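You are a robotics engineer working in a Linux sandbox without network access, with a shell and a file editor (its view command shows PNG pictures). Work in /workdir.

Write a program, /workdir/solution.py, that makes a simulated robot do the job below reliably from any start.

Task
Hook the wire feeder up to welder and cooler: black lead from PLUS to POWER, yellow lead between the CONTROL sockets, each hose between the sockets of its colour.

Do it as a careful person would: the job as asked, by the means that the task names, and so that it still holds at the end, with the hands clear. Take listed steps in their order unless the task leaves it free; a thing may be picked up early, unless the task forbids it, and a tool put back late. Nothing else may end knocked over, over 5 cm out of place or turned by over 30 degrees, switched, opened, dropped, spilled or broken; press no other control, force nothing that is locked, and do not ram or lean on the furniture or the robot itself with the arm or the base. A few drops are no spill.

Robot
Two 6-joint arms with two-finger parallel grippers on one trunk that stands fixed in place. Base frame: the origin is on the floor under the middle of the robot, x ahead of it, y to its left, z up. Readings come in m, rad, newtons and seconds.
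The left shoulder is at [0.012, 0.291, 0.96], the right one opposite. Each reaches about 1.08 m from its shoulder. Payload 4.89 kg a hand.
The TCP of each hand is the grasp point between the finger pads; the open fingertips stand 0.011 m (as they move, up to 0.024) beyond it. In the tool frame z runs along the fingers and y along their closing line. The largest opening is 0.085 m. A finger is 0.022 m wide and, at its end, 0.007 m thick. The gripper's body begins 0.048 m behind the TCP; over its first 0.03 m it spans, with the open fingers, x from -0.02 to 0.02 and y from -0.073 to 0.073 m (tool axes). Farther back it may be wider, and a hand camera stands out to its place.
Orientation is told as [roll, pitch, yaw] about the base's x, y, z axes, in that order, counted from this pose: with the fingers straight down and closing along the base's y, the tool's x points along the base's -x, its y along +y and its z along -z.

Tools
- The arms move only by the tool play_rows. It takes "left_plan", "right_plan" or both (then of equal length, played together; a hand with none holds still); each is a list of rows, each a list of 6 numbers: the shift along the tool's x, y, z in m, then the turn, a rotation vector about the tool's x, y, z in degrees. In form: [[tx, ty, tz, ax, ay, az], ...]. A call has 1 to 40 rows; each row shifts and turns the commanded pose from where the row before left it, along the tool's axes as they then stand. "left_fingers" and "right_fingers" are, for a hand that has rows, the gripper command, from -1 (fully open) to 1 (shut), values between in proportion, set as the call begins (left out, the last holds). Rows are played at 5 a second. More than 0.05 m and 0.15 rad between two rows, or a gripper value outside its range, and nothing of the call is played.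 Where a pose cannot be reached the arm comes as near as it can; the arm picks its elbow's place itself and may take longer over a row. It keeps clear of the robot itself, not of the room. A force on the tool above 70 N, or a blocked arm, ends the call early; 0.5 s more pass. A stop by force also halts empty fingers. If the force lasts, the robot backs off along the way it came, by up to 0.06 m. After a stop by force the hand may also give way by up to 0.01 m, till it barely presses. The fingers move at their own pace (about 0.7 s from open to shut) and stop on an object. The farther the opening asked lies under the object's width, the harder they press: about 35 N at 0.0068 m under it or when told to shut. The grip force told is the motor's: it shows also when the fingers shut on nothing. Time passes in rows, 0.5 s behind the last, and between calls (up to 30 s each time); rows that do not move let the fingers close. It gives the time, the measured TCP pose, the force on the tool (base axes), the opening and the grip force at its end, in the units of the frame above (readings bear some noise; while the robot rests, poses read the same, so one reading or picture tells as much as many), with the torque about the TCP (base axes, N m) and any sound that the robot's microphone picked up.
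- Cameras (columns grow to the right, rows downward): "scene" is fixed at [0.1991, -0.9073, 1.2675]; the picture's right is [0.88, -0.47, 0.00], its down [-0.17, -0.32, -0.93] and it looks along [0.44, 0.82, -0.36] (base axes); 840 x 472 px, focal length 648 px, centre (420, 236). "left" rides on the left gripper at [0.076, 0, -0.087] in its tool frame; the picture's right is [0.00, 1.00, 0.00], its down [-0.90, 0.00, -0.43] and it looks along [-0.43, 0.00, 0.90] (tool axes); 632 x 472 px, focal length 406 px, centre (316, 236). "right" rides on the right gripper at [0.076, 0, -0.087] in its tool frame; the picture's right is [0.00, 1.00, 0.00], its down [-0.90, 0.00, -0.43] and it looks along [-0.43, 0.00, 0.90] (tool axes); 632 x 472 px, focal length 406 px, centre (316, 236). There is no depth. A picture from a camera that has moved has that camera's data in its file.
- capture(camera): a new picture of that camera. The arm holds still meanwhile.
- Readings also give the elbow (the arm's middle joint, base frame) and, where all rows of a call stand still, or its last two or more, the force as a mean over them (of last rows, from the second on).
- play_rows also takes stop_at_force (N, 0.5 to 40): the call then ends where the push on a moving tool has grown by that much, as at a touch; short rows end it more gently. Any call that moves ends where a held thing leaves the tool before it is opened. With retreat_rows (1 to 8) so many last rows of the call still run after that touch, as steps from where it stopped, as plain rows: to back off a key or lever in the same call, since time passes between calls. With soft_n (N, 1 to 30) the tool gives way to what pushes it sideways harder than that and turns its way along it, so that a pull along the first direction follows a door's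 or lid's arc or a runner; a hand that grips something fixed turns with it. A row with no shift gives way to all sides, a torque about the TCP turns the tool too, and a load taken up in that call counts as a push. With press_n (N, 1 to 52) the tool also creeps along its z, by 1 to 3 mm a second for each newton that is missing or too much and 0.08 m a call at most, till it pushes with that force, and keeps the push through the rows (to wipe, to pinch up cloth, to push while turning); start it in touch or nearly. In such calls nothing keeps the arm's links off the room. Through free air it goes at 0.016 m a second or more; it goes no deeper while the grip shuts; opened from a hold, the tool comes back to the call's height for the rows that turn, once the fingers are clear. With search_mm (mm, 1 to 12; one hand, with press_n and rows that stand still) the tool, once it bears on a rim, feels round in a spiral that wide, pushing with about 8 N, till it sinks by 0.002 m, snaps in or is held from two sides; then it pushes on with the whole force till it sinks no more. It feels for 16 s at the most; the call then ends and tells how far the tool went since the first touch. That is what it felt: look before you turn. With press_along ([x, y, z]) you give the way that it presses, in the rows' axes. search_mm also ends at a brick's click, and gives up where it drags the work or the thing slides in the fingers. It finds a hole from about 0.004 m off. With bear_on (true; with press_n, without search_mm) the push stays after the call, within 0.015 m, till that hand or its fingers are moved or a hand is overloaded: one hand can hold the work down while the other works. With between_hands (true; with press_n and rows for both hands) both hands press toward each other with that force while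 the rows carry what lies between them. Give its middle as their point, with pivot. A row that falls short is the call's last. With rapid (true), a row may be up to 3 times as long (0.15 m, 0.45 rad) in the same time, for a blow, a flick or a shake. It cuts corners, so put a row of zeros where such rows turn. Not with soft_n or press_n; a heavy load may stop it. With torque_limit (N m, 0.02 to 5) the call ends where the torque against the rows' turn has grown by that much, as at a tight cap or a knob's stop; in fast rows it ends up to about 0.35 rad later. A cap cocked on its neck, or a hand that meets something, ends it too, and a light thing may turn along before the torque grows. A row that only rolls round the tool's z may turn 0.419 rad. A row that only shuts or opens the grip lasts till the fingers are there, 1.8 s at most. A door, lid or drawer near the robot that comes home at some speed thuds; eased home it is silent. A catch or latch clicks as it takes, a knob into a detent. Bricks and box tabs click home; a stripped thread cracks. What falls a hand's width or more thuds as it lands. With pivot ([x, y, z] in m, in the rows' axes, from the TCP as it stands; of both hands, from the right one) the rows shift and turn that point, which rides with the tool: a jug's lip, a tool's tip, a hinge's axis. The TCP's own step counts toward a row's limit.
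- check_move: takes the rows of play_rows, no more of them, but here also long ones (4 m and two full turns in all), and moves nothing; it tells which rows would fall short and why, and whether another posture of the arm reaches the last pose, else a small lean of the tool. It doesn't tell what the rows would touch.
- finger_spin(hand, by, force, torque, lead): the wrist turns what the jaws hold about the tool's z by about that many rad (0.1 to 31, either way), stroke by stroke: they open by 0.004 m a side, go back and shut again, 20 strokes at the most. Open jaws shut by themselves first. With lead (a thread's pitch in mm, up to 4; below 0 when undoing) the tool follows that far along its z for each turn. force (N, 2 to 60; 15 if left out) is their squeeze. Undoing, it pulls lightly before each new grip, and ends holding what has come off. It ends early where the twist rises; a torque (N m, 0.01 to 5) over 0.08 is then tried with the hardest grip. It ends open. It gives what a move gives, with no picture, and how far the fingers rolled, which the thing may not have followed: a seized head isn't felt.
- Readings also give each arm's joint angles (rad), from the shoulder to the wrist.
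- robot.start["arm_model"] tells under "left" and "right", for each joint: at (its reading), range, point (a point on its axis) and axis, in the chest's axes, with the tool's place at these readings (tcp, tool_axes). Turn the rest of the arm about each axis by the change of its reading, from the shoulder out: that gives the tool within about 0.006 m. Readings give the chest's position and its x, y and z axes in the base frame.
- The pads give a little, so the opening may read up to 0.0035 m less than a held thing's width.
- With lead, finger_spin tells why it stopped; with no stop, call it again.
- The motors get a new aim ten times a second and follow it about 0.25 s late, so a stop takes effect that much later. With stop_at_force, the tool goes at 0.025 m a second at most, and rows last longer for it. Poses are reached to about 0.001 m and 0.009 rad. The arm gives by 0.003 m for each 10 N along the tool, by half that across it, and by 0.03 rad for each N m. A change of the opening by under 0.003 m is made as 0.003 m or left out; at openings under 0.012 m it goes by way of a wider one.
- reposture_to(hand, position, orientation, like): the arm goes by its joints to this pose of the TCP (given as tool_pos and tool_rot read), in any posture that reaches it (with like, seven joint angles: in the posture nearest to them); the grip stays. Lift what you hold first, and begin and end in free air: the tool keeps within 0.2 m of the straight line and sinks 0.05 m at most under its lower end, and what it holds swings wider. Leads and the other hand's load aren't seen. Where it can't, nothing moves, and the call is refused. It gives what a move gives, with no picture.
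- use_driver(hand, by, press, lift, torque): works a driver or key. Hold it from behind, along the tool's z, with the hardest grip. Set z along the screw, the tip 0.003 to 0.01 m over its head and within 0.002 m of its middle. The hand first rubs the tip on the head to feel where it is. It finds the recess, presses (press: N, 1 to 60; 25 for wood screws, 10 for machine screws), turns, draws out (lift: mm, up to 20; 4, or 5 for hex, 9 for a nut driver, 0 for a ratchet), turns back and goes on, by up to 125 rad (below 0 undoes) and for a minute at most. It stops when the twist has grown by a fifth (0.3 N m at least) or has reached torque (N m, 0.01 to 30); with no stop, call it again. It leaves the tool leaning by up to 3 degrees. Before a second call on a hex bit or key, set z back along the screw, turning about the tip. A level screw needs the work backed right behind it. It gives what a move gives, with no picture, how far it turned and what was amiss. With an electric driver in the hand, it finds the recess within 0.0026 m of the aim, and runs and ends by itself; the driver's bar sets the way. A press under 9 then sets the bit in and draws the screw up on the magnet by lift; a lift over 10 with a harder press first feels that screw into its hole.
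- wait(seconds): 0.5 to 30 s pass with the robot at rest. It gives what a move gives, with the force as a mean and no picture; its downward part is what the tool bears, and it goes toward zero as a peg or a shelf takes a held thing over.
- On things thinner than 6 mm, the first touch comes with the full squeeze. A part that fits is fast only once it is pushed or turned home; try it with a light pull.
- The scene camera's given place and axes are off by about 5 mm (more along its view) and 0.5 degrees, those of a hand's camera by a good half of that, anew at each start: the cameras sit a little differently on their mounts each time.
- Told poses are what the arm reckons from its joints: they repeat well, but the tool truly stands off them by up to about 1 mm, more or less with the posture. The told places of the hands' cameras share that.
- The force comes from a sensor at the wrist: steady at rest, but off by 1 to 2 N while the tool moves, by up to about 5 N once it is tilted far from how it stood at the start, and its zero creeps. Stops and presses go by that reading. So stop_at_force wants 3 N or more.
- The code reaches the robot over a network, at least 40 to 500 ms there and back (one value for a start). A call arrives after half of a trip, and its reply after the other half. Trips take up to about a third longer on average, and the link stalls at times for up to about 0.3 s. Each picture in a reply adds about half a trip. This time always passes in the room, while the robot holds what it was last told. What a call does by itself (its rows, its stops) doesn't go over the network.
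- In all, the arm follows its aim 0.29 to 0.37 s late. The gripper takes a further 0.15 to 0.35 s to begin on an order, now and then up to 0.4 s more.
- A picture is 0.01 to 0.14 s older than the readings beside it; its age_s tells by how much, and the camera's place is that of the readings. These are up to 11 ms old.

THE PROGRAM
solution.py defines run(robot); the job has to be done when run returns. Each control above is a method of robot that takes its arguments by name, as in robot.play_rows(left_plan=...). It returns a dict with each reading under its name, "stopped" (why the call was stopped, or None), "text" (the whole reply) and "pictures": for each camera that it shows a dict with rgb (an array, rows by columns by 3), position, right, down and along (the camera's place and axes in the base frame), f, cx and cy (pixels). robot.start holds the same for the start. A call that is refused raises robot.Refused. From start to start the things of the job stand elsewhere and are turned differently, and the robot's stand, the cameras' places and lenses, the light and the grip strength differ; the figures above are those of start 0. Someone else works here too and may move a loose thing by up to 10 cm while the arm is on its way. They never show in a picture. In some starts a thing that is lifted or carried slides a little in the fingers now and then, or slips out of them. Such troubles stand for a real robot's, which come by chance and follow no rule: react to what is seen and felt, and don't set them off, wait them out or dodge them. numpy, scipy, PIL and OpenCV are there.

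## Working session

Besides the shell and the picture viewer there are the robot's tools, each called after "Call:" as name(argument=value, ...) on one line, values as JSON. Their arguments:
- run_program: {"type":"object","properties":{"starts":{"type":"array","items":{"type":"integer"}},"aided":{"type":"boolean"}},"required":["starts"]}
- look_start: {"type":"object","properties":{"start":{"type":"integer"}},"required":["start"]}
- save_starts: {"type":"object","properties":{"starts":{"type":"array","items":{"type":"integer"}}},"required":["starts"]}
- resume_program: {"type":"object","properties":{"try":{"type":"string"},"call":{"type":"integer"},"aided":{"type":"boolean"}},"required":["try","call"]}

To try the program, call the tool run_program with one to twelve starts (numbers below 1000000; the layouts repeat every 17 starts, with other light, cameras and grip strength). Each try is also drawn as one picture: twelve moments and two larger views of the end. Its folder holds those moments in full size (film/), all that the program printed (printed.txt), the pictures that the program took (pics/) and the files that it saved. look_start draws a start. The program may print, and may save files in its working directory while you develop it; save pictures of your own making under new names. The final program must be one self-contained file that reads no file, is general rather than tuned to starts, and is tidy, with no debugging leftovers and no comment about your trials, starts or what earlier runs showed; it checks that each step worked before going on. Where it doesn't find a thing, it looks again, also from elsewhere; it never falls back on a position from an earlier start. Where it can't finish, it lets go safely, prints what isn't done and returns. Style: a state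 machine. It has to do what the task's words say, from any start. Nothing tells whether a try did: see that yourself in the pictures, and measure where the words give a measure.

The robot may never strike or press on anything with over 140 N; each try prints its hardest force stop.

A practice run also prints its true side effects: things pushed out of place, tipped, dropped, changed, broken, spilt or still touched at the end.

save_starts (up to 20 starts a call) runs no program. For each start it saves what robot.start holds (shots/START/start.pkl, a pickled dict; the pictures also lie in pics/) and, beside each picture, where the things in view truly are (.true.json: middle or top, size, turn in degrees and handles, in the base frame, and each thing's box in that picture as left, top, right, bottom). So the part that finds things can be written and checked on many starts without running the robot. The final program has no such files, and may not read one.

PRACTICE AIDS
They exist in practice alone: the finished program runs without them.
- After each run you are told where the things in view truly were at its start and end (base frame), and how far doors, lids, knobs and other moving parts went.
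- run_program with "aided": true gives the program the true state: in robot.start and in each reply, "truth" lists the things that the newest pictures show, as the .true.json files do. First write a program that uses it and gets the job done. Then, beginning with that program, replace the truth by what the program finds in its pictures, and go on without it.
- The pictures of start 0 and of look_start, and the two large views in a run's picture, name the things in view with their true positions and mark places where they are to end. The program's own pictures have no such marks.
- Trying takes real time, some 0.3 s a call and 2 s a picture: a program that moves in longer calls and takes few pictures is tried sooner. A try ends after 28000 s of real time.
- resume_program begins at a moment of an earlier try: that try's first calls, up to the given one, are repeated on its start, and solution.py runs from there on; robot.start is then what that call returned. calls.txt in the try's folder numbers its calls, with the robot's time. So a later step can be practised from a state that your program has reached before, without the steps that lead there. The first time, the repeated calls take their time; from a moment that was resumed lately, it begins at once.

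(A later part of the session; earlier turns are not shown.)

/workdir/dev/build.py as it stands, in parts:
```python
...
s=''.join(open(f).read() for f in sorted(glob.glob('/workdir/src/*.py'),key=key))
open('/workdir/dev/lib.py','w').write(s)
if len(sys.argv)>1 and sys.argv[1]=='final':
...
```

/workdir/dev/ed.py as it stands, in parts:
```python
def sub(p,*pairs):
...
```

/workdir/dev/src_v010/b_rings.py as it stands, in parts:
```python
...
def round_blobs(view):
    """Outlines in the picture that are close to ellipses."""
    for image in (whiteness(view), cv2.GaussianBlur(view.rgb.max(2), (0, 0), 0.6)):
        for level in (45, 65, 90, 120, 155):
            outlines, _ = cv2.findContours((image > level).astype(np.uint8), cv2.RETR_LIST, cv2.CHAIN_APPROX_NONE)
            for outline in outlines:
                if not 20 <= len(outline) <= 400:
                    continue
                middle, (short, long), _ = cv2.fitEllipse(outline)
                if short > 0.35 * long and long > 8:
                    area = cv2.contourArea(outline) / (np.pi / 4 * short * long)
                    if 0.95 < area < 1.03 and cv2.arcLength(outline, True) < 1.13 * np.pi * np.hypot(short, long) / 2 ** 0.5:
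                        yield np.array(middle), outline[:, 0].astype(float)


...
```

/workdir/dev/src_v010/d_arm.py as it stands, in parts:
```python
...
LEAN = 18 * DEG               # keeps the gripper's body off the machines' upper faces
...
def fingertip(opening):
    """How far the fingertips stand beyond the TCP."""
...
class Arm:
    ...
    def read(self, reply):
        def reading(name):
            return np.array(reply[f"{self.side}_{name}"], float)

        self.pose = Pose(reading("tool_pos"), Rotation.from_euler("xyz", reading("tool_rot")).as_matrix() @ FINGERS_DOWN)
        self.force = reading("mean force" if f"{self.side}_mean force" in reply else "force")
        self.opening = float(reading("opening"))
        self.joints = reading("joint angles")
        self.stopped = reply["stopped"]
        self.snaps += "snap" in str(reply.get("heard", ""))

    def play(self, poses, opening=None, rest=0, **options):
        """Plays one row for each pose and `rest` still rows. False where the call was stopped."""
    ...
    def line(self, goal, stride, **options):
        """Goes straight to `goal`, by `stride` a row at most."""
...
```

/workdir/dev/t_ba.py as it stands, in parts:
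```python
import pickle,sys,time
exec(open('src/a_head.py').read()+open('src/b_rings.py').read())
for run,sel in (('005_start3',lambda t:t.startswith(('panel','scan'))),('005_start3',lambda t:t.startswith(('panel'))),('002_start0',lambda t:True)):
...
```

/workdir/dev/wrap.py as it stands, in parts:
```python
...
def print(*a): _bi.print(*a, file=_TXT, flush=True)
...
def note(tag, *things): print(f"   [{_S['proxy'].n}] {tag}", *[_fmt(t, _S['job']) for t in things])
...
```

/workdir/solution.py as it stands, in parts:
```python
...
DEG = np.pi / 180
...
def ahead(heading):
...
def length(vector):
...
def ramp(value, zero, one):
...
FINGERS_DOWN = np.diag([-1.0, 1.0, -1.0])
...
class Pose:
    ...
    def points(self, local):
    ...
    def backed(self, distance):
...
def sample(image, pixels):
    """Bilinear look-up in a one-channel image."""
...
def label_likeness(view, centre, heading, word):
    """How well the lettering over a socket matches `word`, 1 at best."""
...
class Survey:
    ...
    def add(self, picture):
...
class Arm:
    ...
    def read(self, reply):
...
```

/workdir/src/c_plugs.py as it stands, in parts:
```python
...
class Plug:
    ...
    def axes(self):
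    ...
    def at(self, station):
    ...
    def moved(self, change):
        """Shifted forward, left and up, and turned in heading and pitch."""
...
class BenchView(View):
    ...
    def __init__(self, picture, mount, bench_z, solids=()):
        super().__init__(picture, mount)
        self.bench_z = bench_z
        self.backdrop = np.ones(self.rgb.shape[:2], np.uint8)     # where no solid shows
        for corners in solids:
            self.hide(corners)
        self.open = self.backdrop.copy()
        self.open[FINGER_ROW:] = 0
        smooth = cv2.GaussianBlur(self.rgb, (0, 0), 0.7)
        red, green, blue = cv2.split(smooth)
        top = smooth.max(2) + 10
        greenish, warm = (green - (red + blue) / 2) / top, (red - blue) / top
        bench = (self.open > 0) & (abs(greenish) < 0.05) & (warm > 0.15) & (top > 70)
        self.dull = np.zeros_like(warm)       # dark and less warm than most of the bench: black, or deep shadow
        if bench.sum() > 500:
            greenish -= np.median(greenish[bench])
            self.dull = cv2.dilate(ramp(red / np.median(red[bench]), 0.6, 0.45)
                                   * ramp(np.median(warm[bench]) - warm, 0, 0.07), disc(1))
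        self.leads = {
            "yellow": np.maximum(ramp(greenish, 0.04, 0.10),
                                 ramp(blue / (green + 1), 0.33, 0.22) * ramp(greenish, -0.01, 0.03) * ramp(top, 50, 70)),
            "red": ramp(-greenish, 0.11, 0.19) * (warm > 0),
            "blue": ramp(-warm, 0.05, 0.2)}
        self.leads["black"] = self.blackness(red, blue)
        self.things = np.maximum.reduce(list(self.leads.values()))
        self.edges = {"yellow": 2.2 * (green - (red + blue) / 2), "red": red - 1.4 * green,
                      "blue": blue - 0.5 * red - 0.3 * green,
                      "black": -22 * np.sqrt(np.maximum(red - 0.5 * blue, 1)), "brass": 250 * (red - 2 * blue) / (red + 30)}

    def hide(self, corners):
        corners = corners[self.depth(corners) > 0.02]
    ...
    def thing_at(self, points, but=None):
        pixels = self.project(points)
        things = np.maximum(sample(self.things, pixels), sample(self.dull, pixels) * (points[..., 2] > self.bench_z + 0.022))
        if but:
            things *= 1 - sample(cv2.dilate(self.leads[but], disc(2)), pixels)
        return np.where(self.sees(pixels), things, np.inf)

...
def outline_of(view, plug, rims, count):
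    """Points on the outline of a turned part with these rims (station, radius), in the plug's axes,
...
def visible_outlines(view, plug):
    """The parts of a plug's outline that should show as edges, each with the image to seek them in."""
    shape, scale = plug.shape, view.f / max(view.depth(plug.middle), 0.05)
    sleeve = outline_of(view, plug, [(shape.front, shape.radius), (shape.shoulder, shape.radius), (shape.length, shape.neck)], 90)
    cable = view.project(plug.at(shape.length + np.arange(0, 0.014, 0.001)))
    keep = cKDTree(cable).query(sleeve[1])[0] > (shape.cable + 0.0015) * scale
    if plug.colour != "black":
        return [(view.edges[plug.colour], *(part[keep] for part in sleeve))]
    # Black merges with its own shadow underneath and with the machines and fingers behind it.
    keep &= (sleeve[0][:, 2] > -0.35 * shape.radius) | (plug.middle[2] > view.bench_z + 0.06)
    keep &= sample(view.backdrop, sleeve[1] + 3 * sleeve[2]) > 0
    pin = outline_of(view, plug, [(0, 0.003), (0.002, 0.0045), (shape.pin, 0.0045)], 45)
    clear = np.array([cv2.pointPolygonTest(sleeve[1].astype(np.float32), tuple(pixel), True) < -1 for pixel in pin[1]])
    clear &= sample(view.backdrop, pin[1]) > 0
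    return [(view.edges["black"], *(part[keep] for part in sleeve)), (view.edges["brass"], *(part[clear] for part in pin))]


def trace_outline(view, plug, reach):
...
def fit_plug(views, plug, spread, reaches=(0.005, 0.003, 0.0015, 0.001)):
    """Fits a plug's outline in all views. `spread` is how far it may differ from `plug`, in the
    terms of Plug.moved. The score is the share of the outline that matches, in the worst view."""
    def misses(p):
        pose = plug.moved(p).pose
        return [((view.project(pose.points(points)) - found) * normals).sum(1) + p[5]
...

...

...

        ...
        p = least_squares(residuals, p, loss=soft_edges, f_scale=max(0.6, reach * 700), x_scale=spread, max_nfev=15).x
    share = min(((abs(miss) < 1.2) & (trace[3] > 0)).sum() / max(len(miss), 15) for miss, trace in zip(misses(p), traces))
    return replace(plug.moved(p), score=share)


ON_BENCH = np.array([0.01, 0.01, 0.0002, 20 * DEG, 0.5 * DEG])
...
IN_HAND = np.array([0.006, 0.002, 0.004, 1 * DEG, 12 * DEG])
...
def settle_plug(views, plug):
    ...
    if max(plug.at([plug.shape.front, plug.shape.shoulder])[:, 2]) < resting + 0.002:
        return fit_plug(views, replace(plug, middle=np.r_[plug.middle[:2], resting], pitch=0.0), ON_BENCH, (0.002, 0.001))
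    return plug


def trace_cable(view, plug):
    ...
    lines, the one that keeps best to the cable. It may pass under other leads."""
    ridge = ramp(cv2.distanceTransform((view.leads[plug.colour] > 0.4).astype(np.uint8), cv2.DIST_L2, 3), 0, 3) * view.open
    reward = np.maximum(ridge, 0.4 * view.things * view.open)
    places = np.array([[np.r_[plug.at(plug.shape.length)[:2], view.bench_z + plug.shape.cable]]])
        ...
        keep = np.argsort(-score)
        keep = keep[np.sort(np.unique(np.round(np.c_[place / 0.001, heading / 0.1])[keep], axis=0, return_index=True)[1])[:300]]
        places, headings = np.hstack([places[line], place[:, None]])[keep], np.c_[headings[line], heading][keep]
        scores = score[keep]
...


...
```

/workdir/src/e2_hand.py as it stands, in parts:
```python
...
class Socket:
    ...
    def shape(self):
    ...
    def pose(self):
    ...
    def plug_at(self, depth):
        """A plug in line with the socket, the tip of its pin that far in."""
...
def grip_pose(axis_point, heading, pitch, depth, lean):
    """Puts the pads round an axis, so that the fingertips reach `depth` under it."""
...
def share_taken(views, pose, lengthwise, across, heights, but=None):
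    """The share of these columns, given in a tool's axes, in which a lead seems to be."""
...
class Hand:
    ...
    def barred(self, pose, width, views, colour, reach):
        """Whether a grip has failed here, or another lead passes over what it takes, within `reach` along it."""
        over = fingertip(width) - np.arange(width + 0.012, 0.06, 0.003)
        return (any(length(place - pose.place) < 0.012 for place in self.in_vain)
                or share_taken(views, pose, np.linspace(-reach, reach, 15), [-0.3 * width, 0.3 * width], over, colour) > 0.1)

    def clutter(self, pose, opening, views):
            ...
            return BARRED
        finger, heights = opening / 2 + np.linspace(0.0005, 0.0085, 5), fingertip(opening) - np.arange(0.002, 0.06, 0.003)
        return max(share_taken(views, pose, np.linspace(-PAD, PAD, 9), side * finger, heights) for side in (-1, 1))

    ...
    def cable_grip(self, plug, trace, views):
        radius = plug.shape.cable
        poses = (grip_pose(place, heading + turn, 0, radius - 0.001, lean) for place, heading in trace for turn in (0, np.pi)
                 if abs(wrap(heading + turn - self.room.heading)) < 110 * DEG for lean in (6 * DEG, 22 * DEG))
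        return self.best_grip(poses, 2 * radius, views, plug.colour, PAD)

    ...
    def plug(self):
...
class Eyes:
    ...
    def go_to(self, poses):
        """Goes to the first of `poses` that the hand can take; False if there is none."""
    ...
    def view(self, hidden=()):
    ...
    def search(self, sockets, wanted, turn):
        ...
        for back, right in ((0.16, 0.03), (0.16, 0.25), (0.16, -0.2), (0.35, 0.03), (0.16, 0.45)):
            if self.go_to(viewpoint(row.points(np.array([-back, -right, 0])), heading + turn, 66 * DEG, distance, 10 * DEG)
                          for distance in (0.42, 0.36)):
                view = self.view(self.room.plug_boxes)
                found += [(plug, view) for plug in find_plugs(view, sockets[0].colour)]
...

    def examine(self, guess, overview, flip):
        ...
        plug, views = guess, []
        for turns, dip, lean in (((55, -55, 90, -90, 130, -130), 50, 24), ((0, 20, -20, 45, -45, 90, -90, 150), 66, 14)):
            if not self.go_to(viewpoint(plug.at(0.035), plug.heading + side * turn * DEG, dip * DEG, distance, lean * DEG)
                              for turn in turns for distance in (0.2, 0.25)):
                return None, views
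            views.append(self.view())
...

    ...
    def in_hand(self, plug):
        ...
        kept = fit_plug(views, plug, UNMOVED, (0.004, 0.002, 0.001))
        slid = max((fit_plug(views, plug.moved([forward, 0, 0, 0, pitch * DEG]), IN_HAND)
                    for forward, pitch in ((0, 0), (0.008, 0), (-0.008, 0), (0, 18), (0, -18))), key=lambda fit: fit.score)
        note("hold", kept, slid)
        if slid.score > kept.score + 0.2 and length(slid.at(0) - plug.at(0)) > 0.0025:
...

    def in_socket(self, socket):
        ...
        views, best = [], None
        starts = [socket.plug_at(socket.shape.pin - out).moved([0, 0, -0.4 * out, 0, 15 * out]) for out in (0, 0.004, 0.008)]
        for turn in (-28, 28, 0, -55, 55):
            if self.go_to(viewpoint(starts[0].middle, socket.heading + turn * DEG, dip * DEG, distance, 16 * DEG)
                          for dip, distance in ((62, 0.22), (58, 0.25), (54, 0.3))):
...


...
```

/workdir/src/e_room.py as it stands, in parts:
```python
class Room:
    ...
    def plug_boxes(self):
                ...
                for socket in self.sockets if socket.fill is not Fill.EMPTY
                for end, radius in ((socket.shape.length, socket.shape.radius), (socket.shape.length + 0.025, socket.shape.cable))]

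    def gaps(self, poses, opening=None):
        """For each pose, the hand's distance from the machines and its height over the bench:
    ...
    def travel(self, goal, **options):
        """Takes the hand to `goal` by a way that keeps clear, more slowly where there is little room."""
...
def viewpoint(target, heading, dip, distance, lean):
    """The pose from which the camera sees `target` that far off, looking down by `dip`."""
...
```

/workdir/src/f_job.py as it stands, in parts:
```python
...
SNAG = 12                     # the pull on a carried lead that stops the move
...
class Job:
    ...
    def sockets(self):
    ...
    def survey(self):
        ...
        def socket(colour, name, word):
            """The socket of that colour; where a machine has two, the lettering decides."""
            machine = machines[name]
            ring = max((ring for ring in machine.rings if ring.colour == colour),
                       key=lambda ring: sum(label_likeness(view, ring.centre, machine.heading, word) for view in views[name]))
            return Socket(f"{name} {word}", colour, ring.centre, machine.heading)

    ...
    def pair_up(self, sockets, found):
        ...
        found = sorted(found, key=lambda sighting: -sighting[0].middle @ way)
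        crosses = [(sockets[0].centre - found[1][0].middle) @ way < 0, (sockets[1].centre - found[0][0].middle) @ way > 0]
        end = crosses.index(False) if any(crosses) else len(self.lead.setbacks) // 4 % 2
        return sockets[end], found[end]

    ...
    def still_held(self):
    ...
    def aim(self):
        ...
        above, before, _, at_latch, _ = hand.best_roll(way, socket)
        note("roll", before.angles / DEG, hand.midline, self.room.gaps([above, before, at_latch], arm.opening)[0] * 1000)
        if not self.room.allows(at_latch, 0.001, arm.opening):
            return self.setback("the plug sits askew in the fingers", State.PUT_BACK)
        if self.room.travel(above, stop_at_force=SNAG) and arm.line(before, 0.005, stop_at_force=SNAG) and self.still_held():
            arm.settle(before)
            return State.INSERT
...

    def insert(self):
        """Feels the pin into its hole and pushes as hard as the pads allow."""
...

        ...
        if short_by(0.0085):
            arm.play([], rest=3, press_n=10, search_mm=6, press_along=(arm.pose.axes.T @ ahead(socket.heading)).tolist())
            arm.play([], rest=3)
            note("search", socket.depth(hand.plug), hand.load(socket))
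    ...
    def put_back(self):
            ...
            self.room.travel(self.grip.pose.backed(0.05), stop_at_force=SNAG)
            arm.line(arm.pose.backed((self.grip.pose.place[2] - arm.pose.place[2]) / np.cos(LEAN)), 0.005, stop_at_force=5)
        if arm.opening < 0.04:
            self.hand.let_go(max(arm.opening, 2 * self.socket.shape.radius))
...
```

```bash
cd /workdir && cp -r src dev/src_v012 && cat > /tmp/wrap1.py <<'EOF'
import sys; sys.path.insert(0,'/workdir/dev')
from ed import sub
sub('src/b_rings.py',
"""                    if 0.95 < area < 1.03 and cv2.arcLength(outline, True) < 1.13 * np.pi * np.hypot(short, long) / 2 ** 0.5:
""",
"""                    girth = cv2.arcLength(outline, True) / (np.pi * np.hypot(short, long) / 2 ** 0.5)
                    if 0.95 < area < 1.03 and girth < 1.13:
""",
"""        for level in (45, 65, 90, 120, 155):
            outlines, _ = cv2.findContours((image > level).astype""",
"""        for limit in (45, 65, 90, 120, 155):
            outlines, _ = cv2.findContours((image > limit).astype""")
sub('src/c_plugs.py',
"""        self.leads = {
            "yellow": np.maximum(ramp(greenish, 0.04, 0.10),
                                 ramp(blue / (green + 1), 0.33, 0.22) * ramp(greenish, -0.01, 0.03) * ramp(top, 50, 70)),
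            "red": ramp(-greenish, 0.11, 0.19) * (warm > 0),
            "blue": ramp(-warm, 0.05, 0.2)}
""",
"""        glaring = ramp(blue / (green + 1), 0.33, 0.22) * ramp(greenish, -0.01, 0.03) * ramp(top, 50, 70)
        self.leads = {"yellow": np.maximum(ramp(greenish, 0.04, 0.10), glaring),
                      "red": ramp(-greenish, 0.11, 0.19) * (warm > 0),
                      "blue": ramp(-warm, 0.05, 0.2)}
""".replace("glaring","unblue"),
"""                      "black": -22 * np.sqrt(np.maximum(red - 0.5 * blue, 1)), "brass": 250 * (red - 2 * blue) / (red + 30)}
""",
"""                      "black": -22 * np.sqrt(np.maximum(red - 0.5 * blue, 1)),
                      "brass": 250 * (red - 2 * blue) / (red + 30)}
""",
"""        things = np.maximum(sample(self.things, pixels), sample(self.dull, pixels) * (points[..., 2] > self.bench_z + 0.022))
""",
"""        high = points[..., 2] > self.bench_z + 0.022
        things = np.maximum(sample(self.things, pixels), sample(self.dull, pixels) * high)
""",
"""    sleeve = outline_of(view, plug, [(shape.front, shape.radius), (shape.shoulder, shape.radius), (shape.length, shape.neck)], 90)
""",
"""    rims = [(shape.front, shape.radius), (shape.shoulder, shape.radius), (shape.length, shape.neck)]
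    sleeve = outline_of(view, plug, rims, 90)
""",
"""    return [(view.edges["black"], *(part[keep] for part in sleeve)), (view.edges["brass"], *(part[clear] for part in pin))]
""",
"""    return [(view.edges["black"], *(part[keep] for part in sleeve)),
            (view.edges["brass"], *(part[clear] for part in pin))]
""",
"""    share = min(((abs(miss) < 1.2) & (trace[3] > 0)).sum() / max(len(miss), 15) for miss, trace in zip(misses(p), traces))
""",
"""    share = min(((abs(miss) < 1.2) & (trace[3] > 0)).sum() / max(len(miss), 15)
                for miss, trace in zip(misses(p), traces))
""",
"""        return fit_plug(views, replace(plug, middle=np.r_[plug.middle[:2], resting], pitch=0.0), ON_BENCH, (0.002, 0.001))
""",
"""        flat = replace(plug, middle=np.r_[plug.middle[:2], resting], pitch=0.0)
        return fit_plug(views, flat, ON_BENCH, (0.002, 0.001))
""",
"""    ridge = ramp(cv2.distanceTransform((view.leads[plug.colour] > 0.4).astype(np.uint8), cv2.DIST_L2, 3), 0, 3) * view.open
""",
"""    lead = (view.leads[plug.colour] > 0.4).astype(np.uint8)
    ridge = ramp(cv2.distanceTransform(lead, cv2.DIST_L2, 3), 0, 3) * view.open
""",
"""        keep = keep[np.sort(np.unique(np.round(np.c_[place / 0.001, heading / 0.1])[keep], axis=0, return_index=True)[1])[:300]]
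""",
"""        cells = np.round(np.c_[place / 0.001, heading / 0.1])[keep]
        keep = keep[np.sort(np.unique(cells, axis=0, return_index=True)[1])[:300]]
""")
sub('src/d_arm.py',
"""        self.pose = Pose(reading("tool_pos"), Rotation.from_euler("xyz", reading("tool_rot")).as_matrix() @ FINGERS_DOWN)
""",
"""        axes = Rotation.from_euler("xyz", reading("tool_rot")).as_matrix() @ FINGERS_DOWN
        self.pose = Pose(reading("tool_pos"), axes)
""")
sub('src/e_room.py',
"""                for end, radius in ((socket.shape.length, socket.shape.radius), (socket.shape.length + 0.025, socket.shape.cable))]
""",
"""                for end, radius in ((socket.shape.length, socket.shape.radius),
                                    (socket.shape.length + 0.025, socket.shape.cable))]
""")
sub('src/e2_hand.py',
"""        over = fingertip(width) - np.arange(width + 0.012, 0.06, 0.003)
        return (any(length(place - pose.place) < 0.012 for place in self.in_vain)
                or share_taken(views, pose, np.linspace(-reach, reach, 15), [-0.3 * width, 0.3 * width], over, colour) > 0.1)
""",
"""        along, over = np.linspace(-reach, reach, 15), fingertip(width) - np.arange(width + 0.012, 0.06, 0.003)
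        return (any(length(place - pose.place) < 0.012 for place in self.in_vain)
                or share_taken(views, pose, along, [-0.3 * width, 0.3 * width], over, colour) > 0.1)
""",
"""        finger, heights = opening / 2 + np.linspace(0.0005, 0.0085, 5), fingertip(opening) - np.arange(0.002, 0.06, 0.003)
""",
"""        finger = opening / 2 + np.linspace(0.0005, 0.0085, 5)
        heights = fingertip(opening) - np.arange(0.002, 0.06, 0.003)
""",
"""        poses = (grip_pose(place, heading + turn, 0, radius - 0.001, lean) for place, heading in trace for turn in (0, np.pi)
""",
"""        poses = (grip_pose(place, heading + turn, 0, radius - 0.001, lean)
                 for place, heading in trace for turn in (0, np.pi)
""",
"""            if self.go_to(viewpoint(row.points(np.array([-back, -right, 0])), heading + turn, 66 * DEG, distance, 10 * DEG)
                          for distance in (0.42, 0.36)):
""",
"""            spot = row.points(np.array([-back, -right, 0]))
            if self.go_to(viewpoint(spot, heading + turn, 66 * DEG, distance, 10 * DEG) for distance in (0.42, 0.36)):
""",
"""        for turns, dip, lean in (((55, -55, 90, -90, 130, -130), 50, 24), ((0, 20, -20, 45, -45, 90, -90, 150), 66, 14)):
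            if not self.go_to(viewpoint(plug.at(0.035), plug.heading + side * turn * DEG, dip * DEG, distance, lean * DEG)
                              for turn in turns for distance in (0.2, 0.25)):
""",
"""        for turns, dip, lean in (((55, -55, 90, -90, 130, -130), 50 * DEG, 24 * DEG),
                                 ((0, 20, -20, 45, -45, 90, -90, 150), 66 * DEG, 14 * DEG)):
            if not self.go_to(viewpoint(plug.at(0.035), plug.heading + side * turn * DEG, dip, distance, lean)
                              for turn in turns for distance in (0.2, 0.25)):
""",
"""        slid = max((fit_plug(views, plug.moved([forward, 0, 0, 0, pitch * DEG]), IN_HAND)
                    for forward, pitch in ((0, 0), (0.008, 0), (-0.008, 0), (0, 18), (0, -18))), key=lambda fit: fit.score)
""",
"""        starts = [plug.moved([forward, 0, 0, 0, pitch * DEG])
                  for forward, pitch in ((0, 0), (0.008, 0), (-0.008, 0), (0, 18), (0, -18))]
        slid = max((fit_plug(views, start, IN_HAND) for start in starts), key=lambda fit: fit.score)
""",
"""        starts = [socket.plug_at(socket.shape.pin - out).moved([0, 0, -0.4 * out, 0, 15 * out]) for out in (0, 0.004, 0.008)]
""",
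"""        starts = [socket.plug_at(socket.shape.pin - out).moved([0, 0, -0.4 * out, 0, 15 * out])
                  for out in (0, 0.004, 0.008)]
""")
sub('src/f_job.py',
"""            ring = max((ring for ring in machine.rings if ring.colour == colour),
                       key=lambda ring: sum(label_likeness(view, ring.centre, machine.heading, word) for view in views[name]))
            return""",
"""            ring = max((ring for ring in machine.rings if ring.colour == colour), key=lambda ring: sum(
                label_likeness(view, ring.centre, machine.heading, word) for view in views[name]))
            return""",
"""        crosses = [(sockets[0].centre - found[1][0].middle) @ way < 0, (sockets[1].centre - found[0][0].middle) @ way > 0]
""",
"""        crosses = [(sockets[0].centre - found[1][0].middle) @ way < 0,
                   (sockets[1].centre - found[0][0].middle) @ way > 0]
""",
"""        note("roll", before.angles / DEG, hand.midline, self.room.gaps([above, before, at_latch], arm.opening)[0] * 1000)
""",
"""        note("roll", before.angles / DEG, hand.midline, self.room.gaps([above, before, at_latch], arm.opening)[0] * 1e3)
""",
"""        if self.room.travel(above, stop_at_force=SNAG) and arm.line(before, 0.005, stop_at_force=SNAG) and self.still_held():
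""",
"""        if (self.room.travel(above, stop_at_force=SNAG) and arm.line(before, 0.005, stop_at_force=SNAG)
                and self.still_held()):
""",
"""            arm.play([], rest=3, press_n=10, search_mm=6, press_along=(arm.pose.axes.T @ ahead(socket.heading)).tolist())
""",
"""            inward = arm.pose.axes.T @ ahead(socket.heading)
            arm.play([], rest=3, press_n=10, search_mm=6, press_along=inward.tolist())
""",
"""            arm.line(arm.pose.backed((self.grip.pose.place[2] - arm.pose.place[2]) / np.cos(LEAN)), 0.005, stop_at_force=5)
""",
"""            height = arm.pose.place[2] - self.grip.pose.place[2]
            arm.line(arm.pose.backed(-height / np.cos(LEAN)), 0.005, stop_at_force=5)
""")
EOF
python3 /tmp/wrap1.py && awk 'length>120 {print FILENAME":"FNR": "length}' src/*.py; python3 dev/build.py final && (python3 -m pyflakes solution.py 2>&1 | head; python3 -m pycodestyle --max-line-length=120 solution.py 2>&1 | head -20); python3 dev/build.py; cat dev/wrap.py
```

```text
1590 lines
python3.13: No module named pyflakes
python3.13: No module named pycodestyle
1683 lines

# ---- development wrapper (never part of the final file)
import pickle as _pickle, traceback as _tb, time as _time
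np.set_printoptions(suppress=True, linewidth=200)
_LOG = []
import builtins as _bi
_TXT = open('log.txt', 'w')
def print(*a): _bi.print(*a, file=_TXT, flush=True)
_S = {'clock': 0, 'truth': [], 'state': '', 'job': None, 'set': []}
def _mm(x): return np.round(np.asarray(x) * 1e3, 1).tolist()
def _true_plugs(colour=None):
    out = []
    for t in _S['truth'] or []:
        if 'plug' in t['name'] and (colour is None or t['name'].startswith(colour)):
            c = t['name'].split()[0]; h = (t['yaw'] + 90) * DEG; p = (t.get('tilt', 90) - 90) * DEG
            out.append(Plug(c, np.array(t['centre']) + level(h, p)[:, 0] * (SHAPES[c].length / 2 - SHAPES[c].grip), h, p))
    return out
def _vs(p):
    T = _true_plugs(p.colour)
    if not T: return ''
    t = min(T, key=lambda t: length(t.middle - p.middle))
    return f"err {_mm(t.pose.local(p.middle))} h {wrap(p.heading - t.heading) / DEG:.1f} p {t.pitch / DEG:.1f}"
class _Proxy:
    def __init__(s, r): s.r = r; s.start = r.start; s.Refused = r.Refused; s.n = 0; _S['proxy'] = s
    def play_rows(s, **k):
        s.n += 1; rep = s.r.play_rows(**k); _S['clock'] = rep['clock']; _S['rep'] = rep
        if rep['stopped'] and k.get('stop_at_force', 99) > 5 or rep.get('heard') or 'leant' in rep['text'] or 'search_mm' in k:
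            print(f"   [{s.n}] stop:", str(rep['stopped'])[:70], 'heard:', rep.get('heard'), 'LEANT' * ('leant' in rep['text']))
        return rep
    def capture(s, **k):
        s.n += 1; rep = s.r.capture(**k); _S['truth'] = rep.get('truth'); j = _S['job']
        pic = dict(rep['pictures'][k['camera']]); pic['rgb'] = cv2.imencode('.png', np.ascontiguousarray(pic['rgb']))[1]
        m = j.eyes.survey.mount if j.eyes else Pose(np.zeros(3), np.eye(3)); held = j.hand and j.hand.held
        _LOG.append(dict(n=s.n, state=_S['state'], picture=pic, truth=rep.get('truth'), pose=(j.arm.pose.place, j.arm.pose.axes), opening=j.arm.opening,
            mount=(m.place, m.axes), colour=j.lead.sockets[0].colour if j.lead else None, held=(held.place, held.axes) if held else None,
            machines={n: [(r.colour, r.centre, r.heading) for r in m.rings] for n, m in j.room.machines.items()} if j.room else None,
            bench=j.room.bench_z if j.room else None, plugged=[(q.name, q.colour, q.centre, q.heading, q.fill is not Fill.EMPTY) for q in j.sockets]))
        return rep
    def __getattr__(s, name): return getattr(s.r, name)
def _fmt(x, j):
    if isinstance(x, Plug):
        if j.hand.held is not None:
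            c = j.hand.plug; return f"sc {x.score:.2f} d {_mm(c.pose.local(x.middle))} dp {(x.pitch - c.pitch) / DEG:.1f} {_vs(x)}"
        m = min((q for q in j.sockets if q.colour == x.colour), key=lambda q: length(q.centre - x.middle))
        return f"{x.colour} sc {x.score:.2f} at {np.round(Pose(m.centre - SOCKET_HEIGHT * UP, level(m.heading)).local(x.middle) * 1e3).astype(int).tolist()} {m.name[0]}.{m.name.split()[1]} h {wrap(x.heading - m.heading) / DEG:.0f} p {x.pitch / DEG:.0f} {_vs(x)}"
    if isinstance(x, Grip): return f"grip open {x.opening * 1e3:.0f} lean {x.pose.angles[1] / DEG:.0f} clutter {x.clutter:.2f}"
    if isinstance(x, np.ndarray): return str(np.round(x, 1).tolist())
    if isinstance(x, float): return f"{x * 1e3:.1f}"
    if isinstance(x, (list, tuple)): return '; '.join(_fmt(y, j) for y in x if not isinstance(y, View))
    if isinstance(x, Socket): return x.name
    return str(x)
def note(tag, *things): print(f"   [{_S['proxy'].n}] {tag}", *[_fmt(t, _S['job']) for t in things])
def _spy(cls, name, state=False):
    f = getattr(cls, name)
    def g(o, *a, **k):
        if state: _S['state'] = name
        r = f(o, *a, **k); j = _S['job']
        if state:
            if name not in ('choose', 'park'): print(f"[{_S['proxy'].n}] t={_S['clock']:.0f} {name} -> {r.name}")
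            if name == 'survey' and j.room:
                m = j.eyes.survey.mount
                print('   mount', _mm(m.place), np.round(turn_between(np.eye(3), m.axes) / DEG, 2), 'bench', _mm(j.room.bench_z),
                      [(n, round(m.heading / DEG, 1), _mm([r.centre[2] - 0.785 for r in m.rings])) for n, m in j.room.machines.items()])
        elif name == 'setback': _S['set'].append(j.lead.name[:3] + ':' + j.state.name)
        else: note(name, r)
        return r
    setattr(cls, name, g)
for _n in _STATES: _spy(Job, _n, True)
_spy(Eyes, 'search'); _spy(Job, 'pair_up'); _spy(Hand, 'plug_grip'); _spy(Job, 'setback')
_f0 = Job.fault
def _f1(j, e): print(_tb.format_exc()); _bi.print('FAULT', _tb.format_exc()[-500:]); return _f0(j, e)
Job.fault = _f1
def run(robot):
    j = Job(_Proxy(robot)); _S['job'] = j
    try: j.run()
    except Exception: print(_tb.format_exc()); _bi.print(_tb.format_exc()[-600:])
    _bi.print('RESULT', [q.name for q in j.sockets if q.fill is not Fill.HOME], ' '.join(_S['set']), 'rounds', j.rounds, 'clock', round(_S['clock']))
    _pickle.dump(_LOG, open('log.pkl', 'wb'))
```

```bash
cd /workdir && cat > dev/lint.py <<'EOF'
import ast,builtins,sys,re,collections
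src=open(sys.argv[1]).read(); t=ast.parse(src)
defined=set(dir(builtins))
for n in ast.walk(t):
    if isinstance(n,(ast.FunctionDef,ast.ClassDef)): defined.add(n.name)
    if isinstance(n,ast.arg): defined.add(n.arg)
    if isinstance(n,ast.Name) and isinstance(n.ctx,ast.Store): defined.add(n.id)
    if isinstance(n,ast.alias): defined.add((n.asname or n.name).split('.')[0])
    if isinstance(n,ast.ExceptHandler) and n.name: defined.add(n.name)
print('undefined',{n.id for n in ast.walk(t) if isinstance(n,ast.Name) and n.id not in defined})
words=collections.Counter(re.findall(r'\w+',src))
print('once',[w for w in defined-set(dir(builtins)) if words[w]==1])
attrs={n.attr for n in ast.walk(t) if isinstance(n,ast.Attribute) and isinstance(n.ctx,ast.Store)}
loads={n.attr for n in ast.walk(t) if isinstance(n,ast.Attribute) and isinstance(n.ctx,ast.Load)}
print('stored never read',attrs-loads)
for f in ast.walk(t):
    if isinstance(f,ast.FunctionDef):
        st={n.id for n in ast.walk(f) if isinstance(n,ast.Name) and isinstance(n.ctx,ast.Store)}|{a.arg for a in f.args.args}
        ld={n.id for n in ast.walk(f) if isinstance(n,ast.Name) and isinstance(n.ctx,ast.Load)}
        u=st-ld-{'_','self'}
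        if u: print('unused local',f.name,u)
L=src.splitlines()
for i,l in enumerate(L):
    if re.match(r'(def|class|@)',l) and i>2 and not L[i-1].startswith('@') and (L[i-1] or L[i-2]) and not L[i-2].startswith('# ---'): print('blank lines',i+1,l[:40])
    if l.startswith('# ---') and (L[i-1] or L[i-2]): print('blank lines',i+1)
    if l!=l.rstrip() or len(l)>120: print('line',i+1)
    if i>2 and not l and not L[i-1] and not L[i-2]: print('3 blanks',i+1)
EOF
python3 dev/build.py final && python3 dev/lint.py solution.py; python3 dev/build.py
```

```text
1590 lines
undefined set()
once ['__matmul__']
stored never read set()
blank lines 725
1683 lines
```

```bash
cd /workdir && printf '\n' >> src/c_plugs.py && python3 dev/build.py final && python3 dev/lint.py solution.py; sed -n 718,730p solution.py; python3 dev/build.py
```

```text
1591 lines
undefined set()
once ['__matmul__']
stored never read set()

def occupied(views, points, but=None):
    """How sure it is that a lead is at each point: no view may show it free. What no view shows counts
    as occupied, unless the question is for the leads of other colours than `but`."""
    least = np.min([view.thing_at(points, but) for view in views], 0)
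    return np.where(least == np.inf, but is None, least)


# ---------------------------------------------------------------- the arm

WIDEST = 0.085
PAD = 0.011                   # half the width of a finger
LEAN = 18 * DEG               # keeps the gripper's body off the machines' upper faces
1684 lines
```

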